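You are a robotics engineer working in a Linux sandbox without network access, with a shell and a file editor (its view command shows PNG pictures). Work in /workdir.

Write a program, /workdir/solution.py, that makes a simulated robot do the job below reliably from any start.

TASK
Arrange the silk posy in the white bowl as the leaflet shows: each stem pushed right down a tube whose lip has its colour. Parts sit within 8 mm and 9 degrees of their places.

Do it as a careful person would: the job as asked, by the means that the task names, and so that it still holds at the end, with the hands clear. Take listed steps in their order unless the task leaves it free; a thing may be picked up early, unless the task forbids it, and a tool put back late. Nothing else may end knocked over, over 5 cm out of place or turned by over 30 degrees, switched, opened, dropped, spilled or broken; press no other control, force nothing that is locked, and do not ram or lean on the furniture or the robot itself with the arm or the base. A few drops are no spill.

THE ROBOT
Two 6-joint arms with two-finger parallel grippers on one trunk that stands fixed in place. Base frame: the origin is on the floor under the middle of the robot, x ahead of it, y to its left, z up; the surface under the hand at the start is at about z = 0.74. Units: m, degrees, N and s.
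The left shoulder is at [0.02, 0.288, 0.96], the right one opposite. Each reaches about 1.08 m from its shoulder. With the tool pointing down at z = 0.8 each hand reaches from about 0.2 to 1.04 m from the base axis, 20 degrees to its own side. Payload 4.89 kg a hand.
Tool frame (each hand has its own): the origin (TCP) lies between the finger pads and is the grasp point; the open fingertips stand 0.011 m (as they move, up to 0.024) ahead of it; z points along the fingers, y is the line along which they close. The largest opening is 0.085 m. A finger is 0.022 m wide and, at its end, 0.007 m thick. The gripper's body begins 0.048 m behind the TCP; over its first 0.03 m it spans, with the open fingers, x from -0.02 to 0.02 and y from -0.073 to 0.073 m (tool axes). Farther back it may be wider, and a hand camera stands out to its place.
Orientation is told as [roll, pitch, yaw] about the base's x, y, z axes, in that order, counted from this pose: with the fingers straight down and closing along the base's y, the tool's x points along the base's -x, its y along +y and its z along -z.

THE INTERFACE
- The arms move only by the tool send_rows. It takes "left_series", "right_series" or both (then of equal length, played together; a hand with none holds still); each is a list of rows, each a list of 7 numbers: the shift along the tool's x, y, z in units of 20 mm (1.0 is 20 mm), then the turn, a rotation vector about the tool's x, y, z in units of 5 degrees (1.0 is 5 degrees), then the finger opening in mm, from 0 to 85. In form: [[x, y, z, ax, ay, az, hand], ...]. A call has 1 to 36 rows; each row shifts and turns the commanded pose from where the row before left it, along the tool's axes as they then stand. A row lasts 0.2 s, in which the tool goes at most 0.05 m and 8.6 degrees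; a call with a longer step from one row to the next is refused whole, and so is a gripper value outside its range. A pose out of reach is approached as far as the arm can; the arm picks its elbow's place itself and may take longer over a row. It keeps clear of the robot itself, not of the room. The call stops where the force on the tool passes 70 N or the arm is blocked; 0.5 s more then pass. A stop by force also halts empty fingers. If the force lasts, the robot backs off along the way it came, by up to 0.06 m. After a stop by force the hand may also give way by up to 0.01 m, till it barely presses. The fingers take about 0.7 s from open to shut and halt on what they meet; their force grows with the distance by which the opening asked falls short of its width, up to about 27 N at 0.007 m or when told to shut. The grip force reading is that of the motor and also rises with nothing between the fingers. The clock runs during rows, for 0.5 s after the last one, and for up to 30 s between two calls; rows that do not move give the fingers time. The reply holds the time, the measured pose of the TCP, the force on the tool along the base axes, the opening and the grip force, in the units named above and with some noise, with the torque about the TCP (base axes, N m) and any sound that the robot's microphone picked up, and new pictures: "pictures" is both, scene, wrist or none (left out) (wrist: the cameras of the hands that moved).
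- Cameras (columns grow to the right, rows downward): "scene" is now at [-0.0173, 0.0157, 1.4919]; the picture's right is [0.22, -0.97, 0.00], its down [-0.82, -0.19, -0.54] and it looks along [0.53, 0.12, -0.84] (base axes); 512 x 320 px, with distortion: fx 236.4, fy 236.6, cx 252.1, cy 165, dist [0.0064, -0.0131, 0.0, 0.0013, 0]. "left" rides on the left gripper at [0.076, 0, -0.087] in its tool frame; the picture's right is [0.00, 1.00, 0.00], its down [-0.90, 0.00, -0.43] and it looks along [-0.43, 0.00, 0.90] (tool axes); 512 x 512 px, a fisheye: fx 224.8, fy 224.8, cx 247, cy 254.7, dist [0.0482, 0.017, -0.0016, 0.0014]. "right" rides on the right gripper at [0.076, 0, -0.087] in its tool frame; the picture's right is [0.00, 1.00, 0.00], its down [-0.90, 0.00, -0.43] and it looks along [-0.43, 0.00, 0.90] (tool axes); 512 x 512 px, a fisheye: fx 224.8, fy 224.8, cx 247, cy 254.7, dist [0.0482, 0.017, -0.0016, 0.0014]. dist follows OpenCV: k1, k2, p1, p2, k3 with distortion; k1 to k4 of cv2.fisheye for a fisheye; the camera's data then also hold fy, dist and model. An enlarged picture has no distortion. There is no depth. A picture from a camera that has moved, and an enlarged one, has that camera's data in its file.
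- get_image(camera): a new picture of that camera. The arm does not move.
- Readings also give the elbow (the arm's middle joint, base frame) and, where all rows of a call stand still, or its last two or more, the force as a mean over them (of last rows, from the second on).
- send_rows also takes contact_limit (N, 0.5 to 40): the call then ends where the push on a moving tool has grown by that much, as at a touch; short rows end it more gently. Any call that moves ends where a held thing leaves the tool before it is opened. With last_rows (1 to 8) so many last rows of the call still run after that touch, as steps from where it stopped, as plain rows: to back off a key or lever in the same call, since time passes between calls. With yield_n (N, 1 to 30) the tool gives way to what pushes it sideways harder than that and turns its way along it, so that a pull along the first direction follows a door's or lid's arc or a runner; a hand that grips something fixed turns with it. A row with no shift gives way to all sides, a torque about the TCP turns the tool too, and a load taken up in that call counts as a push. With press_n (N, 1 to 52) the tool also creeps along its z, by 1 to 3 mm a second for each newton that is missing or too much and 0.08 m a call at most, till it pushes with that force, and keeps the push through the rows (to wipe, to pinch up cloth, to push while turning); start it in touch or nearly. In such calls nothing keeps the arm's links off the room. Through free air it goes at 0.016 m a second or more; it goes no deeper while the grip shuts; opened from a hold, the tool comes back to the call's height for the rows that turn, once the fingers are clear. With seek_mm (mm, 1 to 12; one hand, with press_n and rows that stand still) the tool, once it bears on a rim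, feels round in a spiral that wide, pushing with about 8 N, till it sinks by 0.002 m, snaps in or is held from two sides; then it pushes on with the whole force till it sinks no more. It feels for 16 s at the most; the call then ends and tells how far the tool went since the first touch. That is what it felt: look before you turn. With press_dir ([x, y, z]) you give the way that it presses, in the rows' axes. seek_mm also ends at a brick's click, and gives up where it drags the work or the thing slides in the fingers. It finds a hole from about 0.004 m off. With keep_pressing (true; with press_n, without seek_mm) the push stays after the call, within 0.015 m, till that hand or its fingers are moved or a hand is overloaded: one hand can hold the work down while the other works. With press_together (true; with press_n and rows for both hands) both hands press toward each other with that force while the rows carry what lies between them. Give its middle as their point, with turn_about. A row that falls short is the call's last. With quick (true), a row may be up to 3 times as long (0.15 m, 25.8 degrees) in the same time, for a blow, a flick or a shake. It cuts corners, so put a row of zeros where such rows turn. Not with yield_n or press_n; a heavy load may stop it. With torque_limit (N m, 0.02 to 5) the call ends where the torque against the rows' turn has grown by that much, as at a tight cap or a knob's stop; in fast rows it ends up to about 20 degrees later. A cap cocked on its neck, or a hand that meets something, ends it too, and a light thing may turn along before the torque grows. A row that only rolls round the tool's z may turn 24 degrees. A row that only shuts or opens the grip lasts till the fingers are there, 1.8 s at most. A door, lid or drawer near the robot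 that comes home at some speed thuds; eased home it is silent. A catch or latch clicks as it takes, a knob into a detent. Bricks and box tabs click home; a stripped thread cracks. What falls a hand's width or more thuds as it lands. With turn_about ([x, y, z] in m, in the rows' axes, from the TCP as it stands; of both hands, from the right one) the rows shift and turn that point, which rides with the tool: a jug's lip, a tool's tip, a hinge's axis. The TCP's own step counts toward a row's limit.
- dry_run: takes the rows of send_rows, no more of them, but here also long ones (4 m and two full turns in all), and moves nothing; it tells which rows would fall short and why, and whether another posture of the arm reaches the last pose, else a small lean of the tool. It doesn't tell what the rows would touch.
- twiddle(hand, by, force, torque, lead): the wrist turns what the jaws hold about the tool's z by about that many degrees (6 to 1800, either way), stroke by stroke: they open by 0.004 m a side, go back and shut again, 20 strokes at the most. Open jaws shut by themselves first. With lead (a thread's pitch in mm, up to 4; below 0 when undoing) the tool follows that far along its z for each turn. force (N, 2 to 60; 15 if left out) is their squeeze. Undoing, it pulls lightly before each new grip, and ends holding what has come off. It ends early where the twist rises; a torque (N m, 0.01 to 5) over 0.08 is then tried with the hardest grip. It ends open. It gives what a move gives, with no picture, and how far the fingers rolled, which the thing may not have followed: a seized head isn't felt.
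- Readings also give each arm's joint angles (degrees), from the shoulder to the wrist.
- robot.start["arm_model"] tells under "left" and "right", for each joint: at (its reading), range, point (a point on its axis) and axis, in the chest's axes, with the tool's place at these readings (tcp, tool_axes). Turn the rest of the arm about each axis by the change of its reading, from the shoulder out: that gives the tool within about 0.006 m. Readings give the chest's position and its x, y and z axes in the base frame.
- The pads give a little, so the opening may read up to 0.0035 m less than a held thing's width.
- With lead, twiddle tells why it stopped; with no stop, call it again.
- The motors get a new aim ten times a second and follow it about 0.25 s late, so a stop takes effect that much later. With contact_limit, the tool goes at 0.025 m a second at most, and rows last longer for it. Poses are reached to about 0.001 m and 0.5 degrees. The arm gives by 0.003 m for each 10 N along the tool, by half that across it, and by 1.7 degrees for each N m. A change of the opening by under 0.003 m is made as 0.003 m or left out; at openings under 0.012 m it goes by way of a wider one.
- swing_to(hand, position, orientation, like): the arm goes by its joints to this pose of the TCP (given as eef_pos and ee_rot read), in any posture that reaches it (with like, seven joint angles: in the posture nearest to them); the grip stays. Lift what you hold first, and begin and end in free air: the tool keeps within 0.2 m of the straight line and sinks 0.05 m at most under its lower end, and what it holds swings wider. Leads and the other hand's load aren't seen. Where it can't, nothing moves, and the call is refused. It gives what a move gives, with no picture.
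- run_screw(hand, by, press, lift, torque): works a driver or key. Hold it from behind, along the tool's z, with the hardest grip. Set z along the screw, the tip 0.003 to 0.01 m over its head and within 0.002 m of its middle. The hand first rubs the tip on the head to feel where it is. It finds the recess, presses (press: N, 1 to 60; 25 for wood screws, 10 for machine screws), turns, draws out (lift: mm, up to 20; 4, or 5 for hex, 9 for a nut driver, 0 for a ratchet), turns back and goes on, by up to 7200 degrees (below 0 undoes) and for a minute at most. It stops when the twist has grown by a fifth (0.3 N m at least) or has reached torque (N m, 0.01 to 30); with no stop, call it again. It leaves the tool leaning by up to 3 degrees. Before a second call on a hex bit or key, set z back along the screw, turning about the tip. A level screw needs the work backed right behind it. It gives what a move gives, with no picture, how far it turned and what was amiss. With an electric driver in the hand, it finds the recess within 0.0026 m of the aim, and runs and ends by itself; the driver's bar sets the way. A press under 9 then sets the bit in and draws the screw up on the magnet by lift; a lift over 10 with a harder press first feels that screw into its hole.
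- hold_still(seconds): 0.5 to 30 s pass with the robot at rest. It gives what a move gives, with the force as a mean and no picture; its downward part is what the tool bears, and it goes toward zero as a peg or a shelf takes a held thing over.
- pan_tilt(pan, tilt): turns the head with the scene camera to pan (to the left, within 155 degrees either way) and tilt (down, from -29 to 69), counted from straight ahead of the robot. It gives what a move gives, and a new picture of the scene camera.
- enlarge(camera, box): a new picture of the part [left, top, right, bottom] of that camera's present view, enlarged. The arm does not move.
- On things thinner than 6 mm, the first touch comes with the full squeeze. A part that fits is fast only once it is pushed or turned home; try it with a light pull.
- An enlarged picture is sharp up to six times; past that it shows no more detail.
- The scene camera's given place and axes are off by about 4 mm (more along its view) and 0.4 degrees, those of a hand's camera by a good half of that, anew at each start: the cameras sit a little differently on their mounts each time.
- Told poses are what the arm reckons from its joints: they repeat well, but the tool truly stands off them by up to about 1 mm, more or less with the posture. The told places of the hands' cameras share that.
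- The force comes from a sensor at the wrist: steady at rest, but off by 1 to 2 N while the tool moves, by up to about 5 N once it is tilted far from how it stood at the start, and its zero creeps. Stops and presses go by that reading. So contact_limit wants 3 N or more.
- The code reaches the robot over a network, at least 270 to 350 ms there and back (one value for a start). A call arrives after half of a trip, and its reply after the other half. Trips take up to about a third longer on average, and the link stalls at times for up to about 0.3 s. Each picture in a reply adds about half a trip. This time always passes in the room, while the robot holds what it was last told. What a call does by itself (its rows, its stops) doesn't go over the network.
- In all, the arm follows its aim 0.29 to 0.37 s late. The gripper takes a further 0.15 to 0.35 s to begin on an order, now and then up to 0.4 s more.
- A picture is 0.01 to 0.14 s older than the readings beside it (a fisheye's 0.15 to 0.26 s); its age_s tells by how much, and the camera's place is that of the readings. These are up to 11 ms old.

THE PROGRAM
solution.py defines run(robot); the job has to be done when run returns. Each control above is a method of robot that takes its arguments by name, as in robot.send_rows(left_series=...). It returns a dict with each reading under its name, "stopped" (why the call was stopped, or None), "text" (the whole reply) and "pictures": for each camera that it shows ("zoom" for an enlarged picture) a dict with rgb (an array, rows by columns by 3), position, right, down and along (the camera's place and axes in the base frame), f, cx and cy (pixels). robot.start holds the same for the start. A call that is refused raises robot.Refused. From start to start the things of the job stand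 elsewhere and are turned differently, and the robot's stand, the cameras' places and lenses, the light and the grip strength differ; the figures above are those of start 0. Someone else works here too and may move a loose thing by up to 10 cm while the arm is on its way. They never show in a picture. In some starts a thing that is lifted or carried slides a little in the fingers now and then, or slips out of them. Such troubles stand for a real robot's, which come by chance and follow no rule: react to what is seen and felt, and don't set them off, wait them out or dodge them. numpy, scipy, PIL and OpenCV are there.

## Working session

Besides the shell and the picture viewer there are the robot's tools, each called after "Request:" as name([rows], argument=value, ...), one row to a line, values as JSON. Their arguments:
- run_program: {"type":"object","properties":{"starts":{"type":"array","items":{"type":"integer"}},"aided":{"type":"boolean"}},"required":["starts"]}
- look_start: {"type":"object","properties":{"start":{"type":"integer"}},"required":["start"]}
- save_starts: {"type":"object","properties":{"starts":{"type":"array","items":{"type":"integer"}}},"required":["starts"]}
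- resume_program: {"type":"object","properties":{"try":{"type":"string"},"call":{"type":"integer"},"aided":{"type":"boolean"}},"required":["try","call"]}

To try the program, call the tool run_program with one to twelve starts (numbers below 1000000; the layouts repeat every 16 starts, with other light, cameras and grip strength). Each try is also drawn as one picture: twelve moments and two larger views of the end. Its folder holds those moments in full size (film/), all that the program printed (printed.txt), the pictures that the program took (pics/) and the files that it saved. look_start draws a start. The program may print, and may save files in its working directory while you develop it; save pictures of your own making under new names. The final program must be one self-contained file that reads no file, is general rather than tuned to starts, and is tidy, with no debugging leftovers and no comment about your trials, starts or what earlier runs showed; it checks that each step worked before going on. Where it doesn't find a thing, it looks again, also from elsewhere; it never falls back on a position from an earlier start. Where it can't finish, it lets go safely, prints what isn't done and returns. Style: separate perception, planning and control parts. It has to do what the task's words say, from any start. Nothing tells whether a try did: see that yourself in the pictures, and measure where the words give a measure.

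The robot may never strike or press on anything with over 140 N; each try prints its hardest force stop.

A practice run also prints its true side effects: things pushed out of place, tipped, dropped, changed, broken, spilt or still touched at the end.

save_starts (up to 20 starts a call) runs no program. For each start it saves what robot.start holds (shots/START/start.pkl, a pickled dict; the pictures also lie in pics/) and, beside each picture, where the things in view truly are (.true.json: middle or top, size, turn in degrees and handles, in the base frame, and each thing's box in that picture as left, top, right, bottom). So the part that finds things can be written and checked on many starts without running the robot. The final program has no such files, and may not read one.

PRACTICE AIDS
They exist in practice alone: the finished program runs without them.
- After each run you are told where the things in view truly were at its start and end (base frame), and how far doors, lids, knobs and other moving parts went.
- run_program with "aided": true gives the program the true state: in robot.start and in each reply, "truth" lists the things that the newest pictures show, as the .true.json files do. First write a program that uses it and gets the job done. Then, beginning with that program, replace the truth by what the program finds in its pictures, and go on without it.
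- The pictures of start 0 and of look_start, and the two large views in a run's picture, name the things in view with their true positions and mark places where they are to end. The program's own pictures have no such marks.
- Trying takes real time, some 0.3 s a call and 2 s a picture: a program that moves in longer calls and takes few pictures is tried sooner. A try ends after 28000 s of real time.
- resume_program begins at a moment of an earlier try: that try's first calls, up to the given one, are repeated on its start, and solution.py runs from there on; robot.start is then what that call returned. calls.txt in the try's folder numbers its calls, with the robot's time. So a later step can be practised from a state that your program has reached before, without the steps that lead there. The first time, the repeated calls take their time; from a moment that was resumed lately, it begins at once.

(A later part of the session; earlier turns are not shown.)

```bash
cd /workdir && cat src/b_vision.py
```

```text
# =============================================================================
# Perception
# =============================================================================

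WOOD = np.array([0.28, -0.32])  # log red/green and log blue/green of the table in white light


def ramp(x, zero, one):
    return np.clip((x - zero) / (one - zero), 0, 1)


@dataclass
class Camera:
    """What has been learnt about one hand camera: its colour cast and its mounting error."""
    cast: np.ndarray = field(default_factory=lambda: np.zeros(2))
    shift: np.ndarray = field(default_factory=lambda: np.zeros(3))
    twist: np.ndarray = field(default_factory=lambda: np.zeros(3))


class View:
    """An enlarged picture, as maps that tell how well each pixel fits each colour."""

    def __init__(self, picture, camera):
        self.camera = camera
        self.told_place = np.array(picture["position"], float)
        self.told_axes = np.array([picture[k] for k in ("right", "down", "along")], float).T
        self.focal, self.middle = picture["f"], np.array([picture["cx"], picture["cy"]])
        self.remount()
        smooth = cv2.GaussianBlur(picture["rgb"].astype(np.float32), (0, 0), 0.8)
        red, light, blue = cv2.split(np.log(smooth + 4))
        a, b = red - light - float(camera.cast[0]), blue - light - float(camera.cast[1])
        unclipped = ramp(smooth.max(-1), 245, 225)
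        crimson = ramp(a - 1.2 * b, 0.65, 0.95) * ramp(a, 0.6, 0.9) * ramp(b, -0.35, -0.15)
        self.maps = dict(
            light=light, warm=a, cold=b, front=np.full_like(light, 2.0),
            green=ramp(-a - 0.35 * b, 0.04, 0.4) * unclipped,
            lime=ramp(-a, 0.2, 0.38),
            purple=ramp(np.minimum(b - 0.2, b - 0.8 * a), 0, 0.2),
            pink=ramp(a, 0.3, 0.42) * ramp(b, -0.03, 0.12) * ramp(b - 0.6 * a, 0.05, -0.05) * (1 - crimson),
            red=crimson,
            cream=ramp(a, 0.17, 0.12) * np.maximum(
                ramp(a, -0.03, 0.01) * ramp(b, -0.04, -0.08) * ramp(b, -0.36, -0.26), 1 - unclipped),
            white=ramp(np.hypot(a, b), 0.18, 0.09) * ramp(light - float(np.median(light)), -0.3, 0.1),
            wood=ramp(a, 0.12, 0.18) * ramp(a, 0.55, 0.45) * ramp(b, -0.08, -0.16))
        green = self.maps["green"]
        greenest_nearby = cv2.dilate(cv2.blur(green, (3, 3)), np.ones((17, 17)))
        self.maps["stick"] = np.minimum(green / np.maximum(greenest_nearby, 0.4), 1)
        self.maps["near a stick"] = cv2.GaussianBlur(cv2.dilate(green, np.ones((5, 5))), (0, 0), 1.5)

    def remount(self):
        self.place = self.told_place + self.told_axes @ self.camera.shift
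        self.axes = self.told_axes @ Rotation.from_rotvec(self.camera.twist).as_matrix()

    def project(self, points):
        local = (points - self.place) @ self.axes
        return local[..., :2] * (self.focal / np.maximum(local[..., 2:], 1e-3)) + self.middle

    def shows(self, points, border=0):
        return np.all(np.abs(self.project(points) - 255.5) < 255.5 - border, -1)

    def sample(self, colour, points):
        """The map's value where the points appear; NaN outside the picture."""
        pixels = self.project(points).astype(np.float32).reshape(-1, 2)
        count = len(pixels)
        pixels = np.resize(pixels, (count // 512 + 1, 512, 2))
        values = cv2.remap(self.maps[colour], pixels, None, cv2.INTER_LINEAR, borderValue=np.nan)
        return values.ravel()[:count].reshape(points.shape[:-1])

    def depth(self, points):
        return (points - self.place) @ self.axes[:, 2]

    def cover(self, corners, depth):
        """Notes that what lies deeper than that is hidden inside the outline of those corners."""
        mask = np.zeros((512, 512), np.uint8)
        cv2.fillConvexPoly(mask, cv2.convexHull(np.round(self.project(corners)).astype(np.int32)), 1)
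        np.minimum(self.maps["front"], depth, out=self.maps["front"], where=mask > 0)

    def cover_with_hand(self, tool, gap):
        for box in hand_boxes(gap):
            corners = carried(tool, grid(*box.T).reshape(-1, 3))
            if self.depth(corners).min() > 0.02:
                self.cover(corners, self.depth(corners).min())

    def cover_with_heads(self, stems):
        around = heading(np.arange(0, 360, 30)) @ self.axes.T
        for centre, radius in zip(*spheres_of(stems)):
            if radius > 0.005 and self.depth(centre) > 0.04 and self.shows(centre, -60):
                self.cover(centre + around * (radius + 0.002), self.depth(centre) + 0.02)

    def is_covered(self, points):
        return self.sample("front", points) < self.depth(points)

    def level_with(self, points, height):
        """Where the lines of sight to the points cross that height."""
        rays = points - self.place
        return self.place + rays * ((height - self.place[2]) / np.minimum(rays[..., 2:], -1e-6))


def pooled(values, default=0.0):
    """The mean over the views that have a value."""
    values = np.asarray(values)
    seen = np.isfinite(values).sum(0)
    return np.where(seen > 0, np.nansum(values, 0) / np.maximum(seen, 1), default)


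def evidence(views, colour, points, default=0.0):
    return pooled([view.sample(colour, points) for view in views], default)


def colour_cast(pictures):
    """The colour cast of the camera that took these pictures, from the wood of the table."""
    views = [View(picture, Camera()) for picture in pictures]
    table = grid(np.arange(0.36, 0.72, 0.005), np.arange(-0.38, 0.68, 0.005), [TABLE])
    return np.array([np.nanmedian([view.sample(tint, table) for view in views]) for tint in ("warm", "cold")]) - WOOD


def maximise(score, start, spread, rounds=10, samples=150):
    """Cross-entropy search: the best parameters near the start, and their score."""
    mean, cover = np.array(start, float), np.diag(np.square(spread))
    for _ in range(rounds):
        trials = RANDOM.multivariate_normal(mean, cover, samples, method="cholesky")
        best = trials[np.argsort(-score(trials))[:samples // 8]]
        cover = 0.25 * cover + 0.75 * (best - mean).T @ (best - mean) / len(best)
        mean = best.mean(0)
    return mean, float(score(mean[None])[0])


def placed_points(poses, points):
    """The points (in a thing's own axes) for each row x, y, yaw of the poses."""
    along, across = heading(poses[:, 2])[:, None], heading(poses[:, 2] + 90)[:, None]
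    origin = np.column_stack([poses[:, :2], np.zeros(len(poses))])[:, None]
    return origin + points[:, :1] * along + points[:, 1:2] * across + points[:, 2:] * UP


# ----- the bowl --------------------------------------------------------------

def search_bowl(views):
    """The bowl's rough place, from its white rim round green foam and then from its lips."""
    step = 0.003
    cells = grid(np.arange(0.25, 0.9, step), np.arange(-0.45, 0.75, step), [BOWL_RIM])[:, :, 0]
    radius = length(grid(np.arange(-30, 31), np.arange(-30, 31))) * step
    rim, foam = np.abs(radius - 0.078) < 0.003, radius < 0.07
    fit = (cv2.filter2D(evidence(views, "white", cells), -1, rim / rim.sum())
           * cv2.filter2D(evidence(views, "green", cells), -1, foam / foam.sum()))
    x, y, _ = cells.reshape(-1, 3)[fit.argmax()]
    upright = Bowl(0, 0, 0)
    rings = {kind.lip: np.vstack([upright.tube(i)[0] + 0.005 * heading(np.arange(0, 360, 60))
                                  for i, (k, _) in enumerate(TUBES) if k is kind]) for kind in KINDS}

    def score(poses):
        return sum(evidence(views, lip, placed_points(poses, ring)).mean(1) for lip, ring in rings.items())

    near = np.arange(-0.009, 0.01, 0.003)
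    poses = grid(x + near, y + near, np.arange(-45, 45, 3)).reshape(-1, 3)
    return Bowl(*maximise(score, poses[score(poses).argmax()], [0.002, 0.002, 2], 5, 80)[0])


def sight_lips(view, bowl):
    """For each lip that shows clearly: its tube, and the ray to its middle in the camera's axes."""
    shifts = grid(*[np.arange(-0.005, 0.0051, 0.0005)] * 2).reshape(-1, 2)
    around = heading(np.arange(0, 360, 22.5))[:, :2]
    sightings = []
    for index, (kind, _) in enumerate(TUBES):
        top, axis = bowl.tube(index)
        middle = top - axis * LIP_HEIGHT / 2
        if not view.shows(middle, 15) or view.is_covered(middle):
            continue
        plane = frame(middle - view.place, view.axes[:, 0])[:, :2].T
        outward = around @ plane
        rise = (outward @ axis)[:, None]
        outline = middle + LIP_RADIUS * unit(outward - rise * axis) + np.sign(rise) * axis * LIP_HEIGHT / 2
        outline = outline + (shifts @ plane)[:, None]
        fit = np.nan_to_num(view.sample(kind.lip, outline - 0.001 * outward)
                            - view.sample(kind.lip, outline + 0.001 * outward)).mean(1)
        if fit.max() > 0.4:
            weight = np.maximum(fit - 0.75 * fit.max(), 0)
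            seen = middle + weight @ shifts @ plane / weight.sum()
            sightings.append((view, index, unit((seen - view.place) @ view.axes)))
    return sightings


def lip_misses(sightings, bowl):
    """By how many millimetres each ray misses its lip."""
    middles = bowl.lips()
    local = np.array([(middles[index] - view.place) @ view.axes for view, index, _ in sightings])
    return 1000 * np.cross(local, np.array([ray for _, _, ray in sightings]))


def refine_bowl(views, bowl):
    """The bowl fitted to the lips near where they are expected, or None if they are not there."""
    expected = np.array([bowl.x, bowl.y, bowl.yaw])

    def misses(values):
        return np.append(lip_misses(sightings, Bowl(*values)), 0.2 * (values - expected) * [1000, 1000, 1])

    for _ in range(2):
        sightings = [s for view in views for s in sight_lips(view, bowl)]
        if len(sightings) < 2:
            return None
        bowl = Bowl(*least_squares(misses, expected, x_scale=[0.001, 0.001, 1], loss="soft_l1", f_scale=0.3).x)
    agree = length(lip_misses(sightings, bowl)) < 1.2
    return bowl if agree.sum() >= 2 and agree.mean() >= 0.5 else None


def calibrate(views, cameras, bowl):
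    """Finds the mounting errors of the cameras together with the bowl's place, which it returns."""
    likely = np.repeat([0.003, np.radians(0.3)], 3)

    def misses(values):
        for camera, error in zip(cameras, values[3:].reshape(-1, 6) * likely):
            camera.shift, camera.twist = error[:3], error[3:]
        for view in views:
            view.remount()
        return np.concatenate([lip_misses(sightings, Bowl(*values[:3])).ravel(), 0.5 * values[3:]])

    values = np.concatenate([[bowl.x, bowl.y, bowl.yaw], np.zeros(6 * len(cameras))])
    for _ in range(3):
        sightings = [s for view in views for s in sight_lips(view, Bowl(*values[:3]))]
        if len(sightings) < len(TUBES):
            return None
        values = least_squares(misses, values, x_scale="jac", loss="soft_l1", f_scale=0.7).x
        misses(values)
    return Bowl(*values[:3])


# ----- the blocks and the leaflet --------------------------------------------

CELL = 0.004
CELLS = grid(np.arange(0.16, 0.96, CELL), np.arange(-0.56, 0.84, CELL), [TABLE])[:, :, 0]


def search_rectangles(image, half, count):
    """The poses of the rectangles of that size that stand out most brightly in an image over CELLS."""
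    reach = np.arange(-60, 61) * CELL
    yaws, fits = np.arange(-45, 45, 3), []
    for yaw in yaws:
        edge = np.max(np.abs(grid(reach, reach) @ turn(UP, yaw)[:2, :2]) - half, -1)
        inside, outside = np.abs(edge + 0.007) < 0.005, np.abs(edge - 0.007) < 0.005
        fits.append(cv2.filter2D(image, -1, inside / inside.sum() - outside / outside.sum()))
    fits, poses = np.array(fits), []
    for _ in range(count):
        k, i, j = np.unravel_index(fits.argmax(), fits.shape)
        poses.append(np.array([*CELLS[i, j, :2], yaws[k]]))
        fits[:, length(CELLS - CELLS[i, j]) < 2 * min(half)] = -np.inf
    return poses


def edge_fit(views, colour, poses, inside, outside):
    """For each pose, the share of an outline across which the colour's map steps down."""
    inside, outside = placed_points(poses, inside), placed_points(poses, outside)
    steps = [np.clip((view.sample(colour, inside) - view.sample(colour, outside)) / 0.3, -0.3, 1) for view in views]
    return pooled(steps).mean(1)


def block_fit(views, poses):
    side = grid([1.0], np.linspace(-0.9, 0.9, 12), [0.0]).reshape(-1, 3)
    square = np.vstack([side @ turn(UP, a) for a in (0, 90, 180, 270)])
    return edge_fit(views, "light", poses, *[square * (BLOCK_HALF + d) + UP * BLOCK_TOP for d in (-0.002, 0.002)])


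def find_blocks(views):
    cells = CELLS + UP * (BLOCK_TOP - TABLE)
    image = evidence(views, "light", cells, 4.0)
    wood = ndimage.uniform_filter(evidence(views, "wood", cells), 45)
    blocks = []
    for pose in search_rectangles(image, (BLOCK_HALF, BLOCK_HALF), 8):
        pose, fit = maximise(lambda poses: block_fit(views, poses), pose, [0.003, 0.003, 2], 8, 80)
        if fit > 0.65 and wood[cell_of(pose)] > 0.4:
            blocks.append(Placed(*pose))
    return blocks


def cell_of(points):
    index = np.round((points[..., :2] - CELLS[0, 0, :2]) / CELL).astype(int)
    return tuple(np.moveaxis(np.clip(index, 0, np.array(CELLS.shape[:2]) - 1), -1, 0))


def find_leaflet(views):
    slope = np.cross(Y, LEAFLET_FACE)

    def outline(inset):
        half = LEAFLET_WIDTH / 2 - inset
        foot = [slope * inset + Y * half * t for t in np.linspace(-0.98, 0.98, 20)]
        sides = [slope * t + Y * half * side for side in (-1, 1) for t in np.linspace(0.01, 0.08, 6)]
        return np.array(foot + sides) + UP * TABLE

    paper = evidence(views, "white", CELLS) * (CELLS[..., 0] > 0.5)
    pose = search_rectangles(paper, (0.06, LEAFLET_WIDTH / 2), 1)[0]
    pose[:2] -= 0.06 * heading(pose[2])[:2]
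    for inset, spread in ((0.012, [0.02, 0.02, 4]), (0.004, [0.005, 0.008, 1])):
        inside, outside = outline(inset), outline(-inset)
        pose, fit = maximise(lambda poses: edge_fit(views, "white", poses, inside, outside), pose, spread)
    return Placed(*pose) if fit > 0.5 else None


# ----- the stems -------------------------------------------------------------

def hidden(view, points, scene):
    """Whether something hides the points or, for points on the table, the bowl or the leaflet is behind them."""
    result = view.is_covered(points)
    if scene is None:
        return result
    result |= length((view.level_with(points, BOWL_RIM) - scene.bowl.centre)[..., :2]) < BOWL_RADIUS + 0.002
    if scene.leaflet:
        eye = scene.leaflet.local(view.place)
        rays = scene.leaflet.local(points) - eye
        hit = eye - rays * (eye @ LEAFLET_FACE / np.minimum(rays @ LEAFLET_FACE, -1e-6))[..., None]
        result |= (np.abs(hit[..., 1]) < LEAFLET_WIDTH / 2 + 0.003) & (hit[..., 2] > -0.002)
    low = points[..., 2] < BLOCK_TOP
    at_top = view.level_with(points[low], BLOCK_TOP)
    for block in scene.blocks:
        result[low] |= np.abs(block.local(at_top)[:, :2]).max(-1) < BLOCK_HALF
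    return result


class Template:
    """Probes in and round a stem's image: each has a place on the stem and offsets across and along
    that image. The stick and its tip ought to be green, the head of its own colour, and the probes
    just outside of them not."""
    WEIGHTS = np.array([0.5, -0.45, 0.12, -0.12, 0.38, -0.2])
    STICK_FIRST = WEIGHTS * [1, 1, 1, 1, 0.25, 0.25]
    UNSEEN = np.array([0.3, 0.3, 0.7, 0.1, 0.3, 0.3])
    HEAD = 4  # the group of the probes on the head

    def __init__(self, kind):
        def row(places, across=(0.0,)):
            return grid(places, across, [0.0]).reshape(-1, 3)

        def ring(radius, bearings):
            return np.column_stack([np.full(len(bearings), kind.head), radius * heading(bearings)[:, [1, 0]]])

        stick, end = np.linspace(0.004, kind.bare, 12), np.array([0.001, 0.0025, 0.005])
        groups = [row(stick, [-0.0015, 0.0015]), row(stick, [-0.0035, 0.0035]), row(end), row(-end)]
        if kind is LEAF:
            groups += [row(np.linspace(0.078, 0.108, 5), [-0.007, 0, 0.007]), ring(0.031, np.arange(-120, 121, 30))]
        elif kind is LAVENDER:
            groups += [row(np.linspace(0.073, 0.116, 6), [-0.003, 0.003]),
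                       np.vstack([row([0.085, 0.105], [-0.011, 0.011]),
                                  grid([0.073], [-0.002, 0.002], [-0.008]).reshape(-1, 3),
                                  grid([0.116], [-0.002, 0.002], [0.008]).reshape(-1, 3)])]
        else:
            groups += [ring(0.011, np.arange(0, 360, 40)), ring(kind.width / 2 + 0.003, np.arange(0, 360, 30))]
        self.kind, self.probes = kind, np.vstack(groups)
        self.member = np.repeat(np.eye(len(groups)), [len(group) for group in groups], 0)
        self.on_stick = self.member[:, :self.HEAD].any(1)

    def points(self, view, tips, axes):
        sight = unit(tips + axes * self.kind.length / 2 - view.place)
        across = unit(np.cross(axes, sight))
        return tips[:, None] + self.probes @ np.stack([axes, across, np.cross(sight, across)], 1)

    def usable(self, view, stem, scene):
        """The probes that neither the scene nor the stem's own head hides."""
        points = self.points(view, stem.tip[None], stem.axis[None])[0]
        beside_head = length(np.cross(stem.head - view.place, unit(points - view.place))) > 0.5 * self.kind.width
        return (beside_head | ~self.on_stick) & ~hidden(view, points, scene)

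    def fit(self, views, usable, tips, axes):
        """For each stem, the mean evidence in each group of probes."""
        doubt = 0.15 * self.member.sum(0)
        total, count, split = np.tile(doubt * self.UNSEEN, (len(tips), 1)), doubt, self.on_stick.sum()
        for view, mask in zip(views, usable):
            points = self.points(view, tips, axes)
            values = np.hstack([view.sample("stick", points[:, :split]), view.sample(self.kind.colour, points[:, split:])])
            seen = np.isfinite(values) & mask
            total, count = total + np.where(seen, values, 0) @ self.member, count + seen @ self.member
        return total / count


TEMPLATES = {kind: Template(kind) for kind in KINDS}


def refine_stem(views, stem, scene=None, spread=0.003, rounds=10, weights=Template.WEIGHTS):
    """The stem moved to where it fits the views best."""
    template = TEMPLATES[stem.kind]
    views = [view for view in views if view.shows(stem.at(np.array([0, 0.5, 1]) * stem.kind.length)).any()]
    usable = [template.usable(view, stem, scene) for view in views]
    heights, in_hole = (-np.inf, np.inf), scene and stem.is_upright and scene.is_at_block(stem.at(0.035), -0.008)
    if in_hole:
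        heights = (HOLE_BOTTOM, HOLE_BOTTOM)
    elif scene and scene.table[cell_of(stem.tip)]:
        heights = (TABLE, TABLE) if stem.is_upright else (TABLE + STICK_RADIUS, np.inf)
    sideways = frame(stem.axis, np.roll(stem.axis, 1) + [0.1, 0.2, -0.3]).T

    def poses(shifts):
        tips = stem.tip + shifts[:, :3] @ sideways
        tips[:, 2] = np.clip(tips[:, 2], *heights)
        heads = tips + UP if in_hole else stem.head + shifts[:, [3, 4, 2]] @ sideways
        return tips, unit(heads - tips)

    def fits(shifts):
        return template.fit(views, usable, *poses(shifts))

    best = maximise(lambda shifts: fits(shifts) @ weights, np.zeros(5), np.full(5, spread), rounds, 120)[0][None]
    tips, axes = poses(best)
    return Stem(stem.kind, tips[0], axes[0], float(fits(best)[0] @ Template.WEIGHTS))


def measure_stem(views, stem, scene):
    """A loose stem as it lies near where it is expected, or None."""
    tries = [refine_stem(views, stem, scene, spread) for spread in (0.003, 0.006, 0.012)]
    if max(each.score for each in tries) < 0.62:
        others = [other for other in scene.loose if other is not stem] + scene.posy()
        nearby = find_stems(views, scene, length(CELLS - stem.head * [1, 1, 0] - TABLE * UP) < 0.08, [stem.kind])
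        tries += [each for each in nearby if not is_ghost(views, each, others)]
    best = max(tries, key=lambda each: each.score - 2 * length(each.head - stem.head))
    best = refine_stem(views, best, scene, 0.0015, 10, Template.STICK_FIRST)
    return best if best.score > 0.38 else None


def shows_tip(view, stem):
    """Whether a stick ends about where the stem's tip appears."""
    inside, beyond = view.sample("stick", stem.at(np.outer([1, -1], [0.007, 0.01, 0.013, 0.016])))
    return pooled(inside) - pooled(beyond) > 0.3


def measure_held(views, stem):
    """A stem in a hand as it is near where it is expected, or None."""
    tries = [refine_stem(views, stem, None, spread, 12, Template.STICK_FIRST) for spread in (0.002, 0.005, 0.012, 0.012, 0.02)]
    tries = [refine_stem(views, each, None, 0.0015, 12, Template.STICK_FIRST) for each in tries]
    tries = [each for each in tries if each.score > 0.4 and all(shows_tip(view, each) for view in views)]
    return max(tries, key=lambda each: each.score - 2 * length(each.head - stem.head), default=None)


def is_seated(views, stem):
    """Whether the views show the head of such a stem in that place."""
    template = TEMPLATES[stem.kind]
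    usable = [template.usable(view, stem, None) for view in views]
    return template.fit(views, usable, stem.tip[None], stem.axis[None])[0, Template.HEAD] > 0.5


def find_table(views):
    """The cells of the table top."""
    wood = evidence(views, "wood", CELLS) > 0.5
    rows, columns = (ndimage.binary_fill_holes(wood.mean(axis) > 0.6 * wood.mean(axis).max()) for axis in (1, 0))
    return np.outer(rows, columns)


def find_clutter(views, scene):
    """Places at the back of the table where something bigger than a flower stands."""
    behind = ndimage.binary_erosion(scene.table.any(0), iterations=5) & (CELLS[..., 0] > scene.bowl.x + 0.16)
    if scene.leaflet:
        behind &= np.abs(scene.leaflet.local(CELLS)[..., 1]) > LEAFLET_WIDTH / 2 + 0.06
    covered = behind & (evidence(views, "wood", CELLS, 1.0) < 0.25)
    return CELLS[::5, ::5][ndimage.binary_opening(covered, np.ones((9, 13)), border_value=1)[::5, ::5]]


def head_candidates(views, scene, region, kinds):
    """Kinds and places that have the head's colour, over the head's size, in all views."""
    heights = np.arange(0.75, 0.89, 0.01)
    points = CELLS[region] + UP * (heights[:, None, None] - TABLE)
    clear = [view.shows(points) for view in views]
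    for view, mask in zip(views, clear):
        mask[mask] = ~hidden(view, points[mask], scene)
    seen = np.sum(clear, 0)
    for kind in kinds:
        total = np.zeros(seen.shape)
        for view, mask in zip(views, clear):
            total[mask] += np.nan_to_num(view.sample(kind.colour, points[mask]))
        volume = np.zeros((len(heights), *region.shape))
        volume[:, region] = total / (seen + 0.5)
        size = 2 * int(0.3 * kind.width / CELL) + 1
        volume = ndimage.uniform_filter(volume, (1, size, size)) - 0.7 * ndimage.uniform_filter(volume, (1, 21, 21))
        for _ in range(3 * kind.count + 3):
            k, i, j = np.unravel_index(volume.argmax(), volume.shape)
            if volume[k, i, j] < 0.3:
                break
            yield kind, CELLS[i, j] + UP * (heights[k] - TABLE)
            volume[max(k - 3, 0):k + 4, length(CELLS - CELLS[i, j]) < 0.02] = 0


def stems_from_head(views, kind, head, scene):
    """The stems that fit best with their head near that place."""
    rise = np.linspace(-1, 1, 4000)
    axes = heading(np.arange(len(rise)) * 137.508) * np.sqrt(1 - rise ** 2)[:, None] + UP * rise[:, None]
    axes = axes[head[2] - rise * kind.head > TABLE - 0.03]
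    points = head - axes[:, None] * (kind.head - np.linspace(0.005, kind.bare, 8))[:, None]
    fits = [np.where(hidden(view, points, scene), np.nan, view.sample("near a stick", points)) for view in views]
    fit = pooled(fits, 0.3).mean(1)
    guesses = []
    while len(guesses) < 3 and fit.max() > 0.4:
        axis = axes[fit.argmax()]
        guesses.append(Stem(kind, head - axis * kind.head, axis))
        fit[angle_between(axes, axis) < 25] = 0
    if head[2] > TABLE + 0.6 * kind.head:
        guesses.append(Stem(kind, np.append(head[:2], HOLE_BOTTOM), UP))
    return [refine_stem(views, guess, scene, 0.004, 7) for guess in guesses]


def is_supported(stem, scene):
    """Whether a stem can rest like that: it stands at a block, or its lower end is on something."""
    if stem.is_upright:
        return scene.is_at_block(stem.tip, 0.015)
    return TABLE - 0.03 < min(stem.tip[2], stem.head[2] - stem.kind.width / 2) < BLOCK_TOP + 0.015


def is_ghost(views, stem, others):
    """Whether nearly all of the stem's image belongs to the other stems."""
    if not others:
        return False
    centres, radii = spheres_of(others)
    points = stem.at(np.linspace(0, stem.kind.length, 20))
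    taken = []
    for view in views:
        miss = length(np.cross((centres - view.place)[:, None], unit(points - view.place)))
        taken.append(np.where(view.shows(points), np.any(miss < radii[:, None] + 0.002, 0), np.nan))
    return pooled(taken, 1).mean() > 0.7 or any(length(stem.head - other.head) < 0.012 for other in others)


def find_stems(views, scene, region, kinds=KINDS):
    """The loose stems over that region of the table, the clearest first."""
    found = []
    for kind, head in head_candidates(views, scene, region, kinds):
        found += stems_from_head([view for view in views if view.shows(head)], kind, head, scene)
    found = [refine_stem(views, stem, scene, 0.002) for stem in found if stem.score > 0.3]
    stems = []
    for stem in sorted(found, key=lambda stem: -stem.score):
        if stem.score > 0.3 and is_supported(stem, scene) and not is_ghost(views, stem, stems + scene.posy()):
            stems.append(stem)
    return stems
```

```bash
cd /workdir && sed -n 1,330p src/c_planning.py
```

```text
# =============================================================================
# Planning
# =============================================================================

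CAMERA_PLACE = np.array([0.076, 0, -0.087])  # in the tool's axes
CAMERA_AXES = frame([-0.43, 0, 0.9], Y)
CAMERA_SIGHT = unit([-0.12, 0, 1])           # where it sees well past the fingers
FINGERTIP = 0.0245                           # ahead of the tool's origin, with the hand shut
APPROACH = 0.07                              # from so far back the hand comes straight on
LIFT = 0.16                                  # so far it carries a stem straight off
PUSH = 0.06                                  # so far it pushes a stem that it cannot get round
WIDE = 0.085                                 # the largest opening
RELEASE = 0.014                              # by so much the fingers open to let go
HOVER = 0.014                                # of the tip over the lip, before it goes in
AWKWARD = 6.5                                # the cost of a grip that is better avoided
ROLLS = np.arange(0, 360, 10)


class Kinematics:
    """The joint angles and the links of one arm, for poses of its tool."""

    def __init__(self, model, chest):
        moving = [0, 1, 3, 4, 5, 6]
        points, axes, self.readings, self.limits = (np.array(model[k])[moving] for k in ("point", "axis", "at", "range"))
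        tool = pose(np.array(model["tool_axes"]).T, model["tcp"] + chest)
        points, fingers, side = points + chest, tool[:3, 2], axes[1]
        self.base = points[0]
        self.upper, self.fore = length(np.cross(np.diff(points[1:4], axis=0), side))
        self.hand = (tool[:3, 3] - points[4]) @ fingers
        wrist = tool[:3, 3] - self.hand * fingers
        self.link, self.offset = length(wrist - points[4]), (wrist - self.base) @ side
        self.signs = np.sign(dot(axes, np.array([UP, side, side, side, np.cross(fingers, side), fingers])))
        self.zero = self.solve(tool)[0]
        self.failures = []  # poses that have led to trouble

    def solve(self, poses):
        """The arm's angles, and the places of its elbow, the end of its forearm and its wrist joints."""
        x, y, z, place = np.moveaxis(poses[..., :3, :], -1, 0)
        wrist = place - self.hand * z - self.base
        bearing = np.arctan2(wrist[..., 1], wrist[..., 0]) - np.arcsin(np.clip(self.offset / length(wrist[..., :2]), -1, 1))
        out = heading(np.degrees(bearing))
        side = np.cross(UP, out)
        link = unit(np.cross(z, side))
        end = wrist - self.link * link - self.offset * side
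        bend = np.arccos(np.clip((dot(end, end) - self.upper ** 2 - self.fore ** 2) / (2 * self.upper * self.fore), -1, 1))
        lean = (np.arctan2(dot(end, out), end[..., 2])
                - np.arctan2(self.fore * np.sin(bend), self.upper + self.fore * np.cos(bend)))
        angles = [bearing, lean, bend, np.pi / 2 - np.arctan2(link[..., 2], dot(link, out)) - lean - bend,
                  np.arcsin(np.clip(dot(z, side), -1, 1)), np.arctan2(dot(y, link), -dot(x, link))]
        elbow = self.upper * (out * np.sin(lean)[..., None] + UP * np.cos(lean)[..., None])
        return np.degrees(np.stack(angles, -1)), self.base + np.stack([elbow, end, end + self.offset * side, wrist], -2)

    def joints(self, poses):
        joints = self.readings + self.signs * (self.solve(poses)[0] - self.zero)
        joints[..., 5] = (joints[..., 5] + 180) % 360 - 180
        return joints

    def slack(self, poses):
        """By about how many degrees the arm keeps off its limits and its singular postures."""
        angles, places = self.solve(poses)
        joints = self.joints(poses)
        return np.min([np.minimum(joints - self.limits[:, 0], self.limits[:, 1] - joints).min(-1) - 4,
                       angles[..., 1] + 46, angles[..., 2] - 14, 157 - angles[..., 2], 68 - np.abs(angles[..., 4]),
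                       400 * (length((places[..., 3, :] - self.base)[..., :2]) - 0.18)], 0)

    def strain(self, poses):
        """The cost of a pose for the arm. Poses like those that have led to trouble cost more."""
        slack = self.slack(poses)
        cost = np.where(slack > 0, ramp(slack, 15, 0) ** 2 + (tilt(poses) / 45) ** 2, np.inf)
        for failure in self.failures:
            apart = length(np.swapaxes(poses - failure, -1, -2))
            cost = cost + 1.5 * ramp(apart[..., 3], 0.04, 0) * ramp(apart[..., :3].max(-1), 0.8, 0)
        return cost

    def spheres(self, poses):
        """Spheres round the links, from the shoulder to the hand."""
        elbow, end, link, wrist = np.moveaxis(self.solve(poses)[1], -2, 0)
        centres = [self.base + (elbow - self.base) * share + link - end for share in np.linspace(0, 1, 6)]
        centres += [elbow + (end - elbow) * share for share in np.linspace(0, 1, 6)] + [link, wrist]
        centres += [backed(poses, distance)[..., :3, 3] for distance in (0.19, 0.15)]
        return np.stack(centres, -2), np.array([0.1] + [0.075] * 6 + [0.06] * 7 + [0.05] * 2)

    def between(self, start, goal, stride=0.04):
        """Poses on a straight way, with the last joint turning evenly inside its range."""
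        first, last = self.joints(np.array([start, goal]))[:, 5]
        count = int(length(goal[:3, 3] - start[:3, 3]) / stride) + 1
        while True:
            share = np.linspace(0, 1, count + 1)
            blend = start + (goal - start) * share[:, None, None]
            poses = pose(frame(blend[:, :3, 2], X + 0.3 * UP), blend[:, :3, 3])
            roll = self.signs[5] * (first + (last - first) * share - self.joints(poses)[:, 5])
            poses = poses @ pose(turn(UP, roll[:, None]), np.zeros(3))
            largest = np.degrees(Rotation.from_matrix((np.linalg.inv(poses[:-1]) @ poses[1:])[:, :3, :3]).magnitude().max())
            if largest < 8 or count > 90:
                return poses
            count = int(count * largest / 8) + 1


@cache
def hand_points(gap):
    """Points all over the outside of the hand, in the tool's axes."""
    points = []
    for low, high in hand_boxes(gap):
        counts = np.ceil((high - low) / (0.011 if high[2] > 0 else 0.027)).astype(int) + 1
        box = grid(*map(np.linspace, low, high, counts)).reshape(-1, 3)
        points.append(box[box_distance(box, low, high) > -1e-6])
    return np.vstack(points)


def clearance(centres, radii, gap, approach):
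    """The least distance from the hand, and the space it comes through, to spheres in the tool's axes."""
    return np.min([(box_distance(centres, low - approach * UP, high) - radii).min(-1, initial=1)
                   for low, high in hand_boxes(gap)], 0)


def body_of(arm, tool):
    """Spheres that fill an arm and its hand, with the tool at that pose."""
    points = carried(tool, hand_points(arm.gap))
    return [arm.kinematics.spheres(tool), (points, np.full(len(points), 0.004))]


def parked_mate(arm):
    return body_of(arm.mate, arm.mate.rest)


class Obstacles:
    """The fixed things of a scene, together with some stems and the body of the other arm."""

    def __init__(self, scene, stems=(), body=(), solid=True):
        self.scene, self.solid = scene, solid
        parts = [spheres_of(stems), *body]
        if solid and scene.bowl:
            parts.append((scene.bowl.lips(), np.full(len(TUBES), 0.007)))
        if solid and scene.clutter is not None:
            parts.append((scene.clutter + 0.04 * UP, np.full(len(scene.clutter), 0.03)))
        self.centres, self.radii = (np.concatenate(part) for part in zip(*parts))

    def solid_distance(self, points, table=True):
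        if not self.solid:
            return np.ones(points.shape[:-1])
        scene, height = self.scene, points[..., 2]
        distances = [np.maximum(points[..., 0] - 0.15, height - 0.88)] + [height - TABLE] * table
        for block in scene.blocks:
            top = np.array([BLOCK_HALF, BLOCK_HALF, BLOCK_TOP - TABLE])
            distances.append(box_distance(block.local(points), -top, top))
        if scene.leaflet:
            local = scene.leaflet.local(points)
            distances.append(np.max([local @ LEAFLET_FACE, np.abs(local[..., 1]) - LEAFLET_WIDTH / 2, height - LEAFLET_TOP], 0))
        if scene.bowl:
            radius = length((points - scene.bowl.centre)[..., :2])
            flare = np.interp(height, [TABLE, 0.755, 0.775, BOWL_RIM], [0.058, 0.072, 0.08, BOWL_RADIUS])
            distances.append(np.maximum(radius - flare, height - 0.808))
        return np.min(distances, 0)

    def near(self, points, reach):
        low, high = points.reshape(-1, 3).min(0), points.reshape(-1, 3).max(0)
        keep = box_distance(self.centres, low, high) < reach + self.radii
        return self.centres[keep], self.radii[keep]

    def room_for_spheres(self, centres, radii, table=True):
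        """The least distance from each set of spheres to the obstacles."""
        others, sizes = self.near(centres, 0.07 + radii.max())
        apart = (length(centres[..., None, :] - others) - sizes).min(-1, initial=1)
        return (np.minimum(self.solid_distance(centres, table), apart) - radii).min(-1)

    def room_for_hand(self, poses, gap, approach=0.0):
        """The least distance from the hand to the obstacles, also while it comes on from behind."""
        points = carried(poses, hand_points(gap))
        centres, radii = self.near(points, 0.03 + approach)
        return np.minimum(self.solid_distance(points).min(-1), clearance(within(poses, centres), radii, gap, approach))

    def room_for_arm(self, arm, poses, gap, approach=0.0):
        """The same for the whole arm, and for the hand beside its own shoulder."""
        centres, radii = arm.kinematics.spheres(poses)
        links = self.room_for_spheres(centres[..., 2:, :], radii[2:]) - 0.005
        shoulder = clearance(within(poses, centres[..., :4, :]), radii[:4], gap, approach)
        return np.min([self.room_for_hand(poses, gap, approach), links, shoulder], 0)


def crowding(room, least, enough):
    """The cost of a clearance: nothing where it is enough, 4 at the least that will do."""
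    return np.where(room >= least, 4 * ramp(room, enough, least) ** 2, np.inf)


def cheapest(costs, surcharge, batch=100):
    """The index and the cost of the best choice. Surcharges are dear to compute, so they are asked
    for only while they can still matter."""
    order, best = np.argsort(costs), (None, np.inf)
    for start in range(0, np.isfinite(costs).sum(), batch):
        part = order[start:start + batch]
        if costs[part[0]] >= best[1]:
            break
        totals = costs[part] + surcharge(part)
        if totals.min() < best[1]:
            best = part[totals.argmin()], totals.min()
    return best


# ----- ways and viewpoints ---------------------------------------------------

def plan_way(arm, goal, obstacles):
    """The corners of a free way to the goal, or None."""
    def room(poses):
        result = obstacles.room_for_arm(arm, poses, arm.gap)
        if arm.held:
            centres, radii = arm.held.spheres()
            result = np.minimum(result, obstacles.room_for_spheres(carried(poses, centres), radii))
        return result

    def along(corners):
        return np.vstack([arm.kinematics.between(a, b, 0.025) for a, b in zip([arm.pose] + corners, corners)])

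    def surcharge(part):
        poses = along(ways[part[0]])
        if arm.kinematics.slack(poses).min() < min(0, slack_at_ends - 1):
            return np.inf
        return crowding(room(poses).min(), min(0.008, room_at_ends - 0.003), room_at_ends - 0.002)

    ends = np.array([arm.pose, goal])
    room_at_ends, slack_at_ends = min(room(ends).min(), 0.03), arm.kinematics.slack(ends).min()
    straight, ways = along([goal]), [[goal]]
    for height, pull, shares in product((0.93, 0.99, 1.05, 1.11, 1.18), (0, 0.12), product((0, 0.3), (0.7, 1))):
        corners = straight[np.round(np.array(shares) * (len(straight) - 1)).astype(int)]
        inward = unit((arm.rest - corners)[:, :3, 3] * [1, 1, 0])
        corners = shifted(corners, UP * np.maximum(height - corners[:, 2:3, 3], 0) + pull * inward)
        ways.append([corner for corner in corners if length((ends - corner)[:, :3, 3]).min() > 0.005] + [goal])
    lengths = [length(np.diff(np.array([arm.pose] + way)[:, :3, 3], axis=0)).sum() + 0.1 * len(way) for way in ways]
    index, _ = cheapest(2 * np.array(lengths), surcharge, 1)
    return None if index is None else ways[index]


def plan_viewpoint(arm, target, sight, obstacles, after, distances=(0.23, 0.28, 0.34)):
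    """A pose from which the arm's camera looks at the target in that direction, or None."""
    axes = frame(sight, heading(ROLLS[::2])) @ frame(CAMERA_SIGHT, X).T
    poses = np.vstack([pose(axes, target - sight * distance - axes @ CAMERA_PLACE) for distance in distances])
    roll = np.abs(arm.kinematics.joints(poses)[:, 5] - arm.kinematics.joints(after)[5])
    costs = arm.kinematics.strain(poses) + roll / 150 + np.repeat(distances, len(axes)) * 15
    index, _ = cheapest(costs, lambda part: crowding(obstacles.room_for_arm(arm, poses[part], WIDE), 0.02, 0.04), 20)
    return None if index is None else poses[index]


def plan_looks(arm, stem, obstacles):
    """Up to three viewpoints that show a loose stem well, from different sides."""
    line = stem.at(np.linspace(0, stem.kind.length, 8))
    target, lean = line.mean(0), 0.75 if abs(stem.axis[2]) > 0.9 else 0.5
    sights = [-UP] + [unit(lean * heading(bearing) - UP) for bearing in range(0, 360, 45)]
    rays = line[:, None] - np.array(sights)[:, None, None] * np.arange(0.012, 0.2, 0.008)[:, None]
    seen = (obstacles.room_for_spheres(rays, np.zeros(1)) > 0).mean(1)
    across = unit(np.cross(sights, stem.axis))
    merit, looks = seen + 0.01 * np.cross(sights, stem.axis)[:, 2] ** 2, []
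    while len(looks) < 3 and merit.max() > 0.02:
        index = merit.argmax()
        look = plan_viewpoint(arm, target, sights[index], obstacles, looks[-1] if looks else arm.pose)
        merit[index] = 0
        if look is not None:
            looks.append(look)
            merit = np.minimum(merit, seen * (0.1 + angle_between(across, across[index]) / 60))
    return looks


def plan_round(arm, scene):
    """Viewpoints that together show all of the posy."""
    obstacles, looks = Obstacles(scene, scene.posy() + scene.loose, parked_mate(arm)), []
    for sight in [-UP] + [unit(0.5 * heading(bearing) - UP) for bearing in (0, 90, 180, 270)]:
        look = plan_viewpoint(arm, scene.bowl.centre + 0.14 * UP, sight, obstacles, looks[-1] if looks else arm.pose)
        looks += [] if look is None else [look]
    return looks


# ----- gripping a stem -------------------------------------------------------

@dataclass
class Grip:
    """How a hand is to take a stem."""
    arm: object
    stem: Stem
    pose: np.ndarray
    gap: float               # the opening with which it comes
    cost: float = 0.0
    away: np.ndarray = None  # the direction in which it leaves
    pushes: bool = False     # it does not lift the stem, but pushes it along


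def hold(kind, place, slant, depth, aside=0.0):
    """A stem in the tool's axes: the fingers hold it at that place, at that depth and at that angle."""
    to_tip = X * np.sin(np.radians(slant)) + UP * np.cos(np.radians(slant))
    return Stem(kind, UP * depth + Y * aside + to_tip * place, -to_tip)


def head_hold(kind, slant):
    return hold(kind, kind.head, slant, 0.01)


def setting_hold(kind, depth=0.021):
    """The hold for putting a stem in. A flower is held by its head, which leaves room for its
    neighbours. The blades of a leaf sprig give no firm hold, so that is held by its stick."""
    return hold(kind, 0.048, kind.slant, depth) if kind is LEAF else head_hold(kind, kind.slant)


def place_held(held):
    """The place along a held stem that lies between the fingertips."""
    return (0.012 * UP - held.tip) @ held.axis


def is_by_head(held):
    return place_held(held) > held.kind.bare


def is_ready(held):
    """Whether a stem can be put in as it is held."""
    if held.kind is LEAF:
        return 0.044 < place_held(held) < LEAF.bare and angle_between(held.axis, setting_hold(LEAF).axis) < 15
    return is_by_head(held)


def is_of_use(held):
    """Whether a stem can be put in as it is held, or at least be handed over."""
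    return is_ready(held) or (held.kind is not LEAF and held.axis[2] < 0.5)


def width_held(held):
    return held.kind.width if is_by_head(held) else 2 * STICK_RADIUS


def frame_of(stem):
    return pose(frame(stem.axis, np.cross(stem.axis, UP + 0.001 * X)), stem.tip)
```

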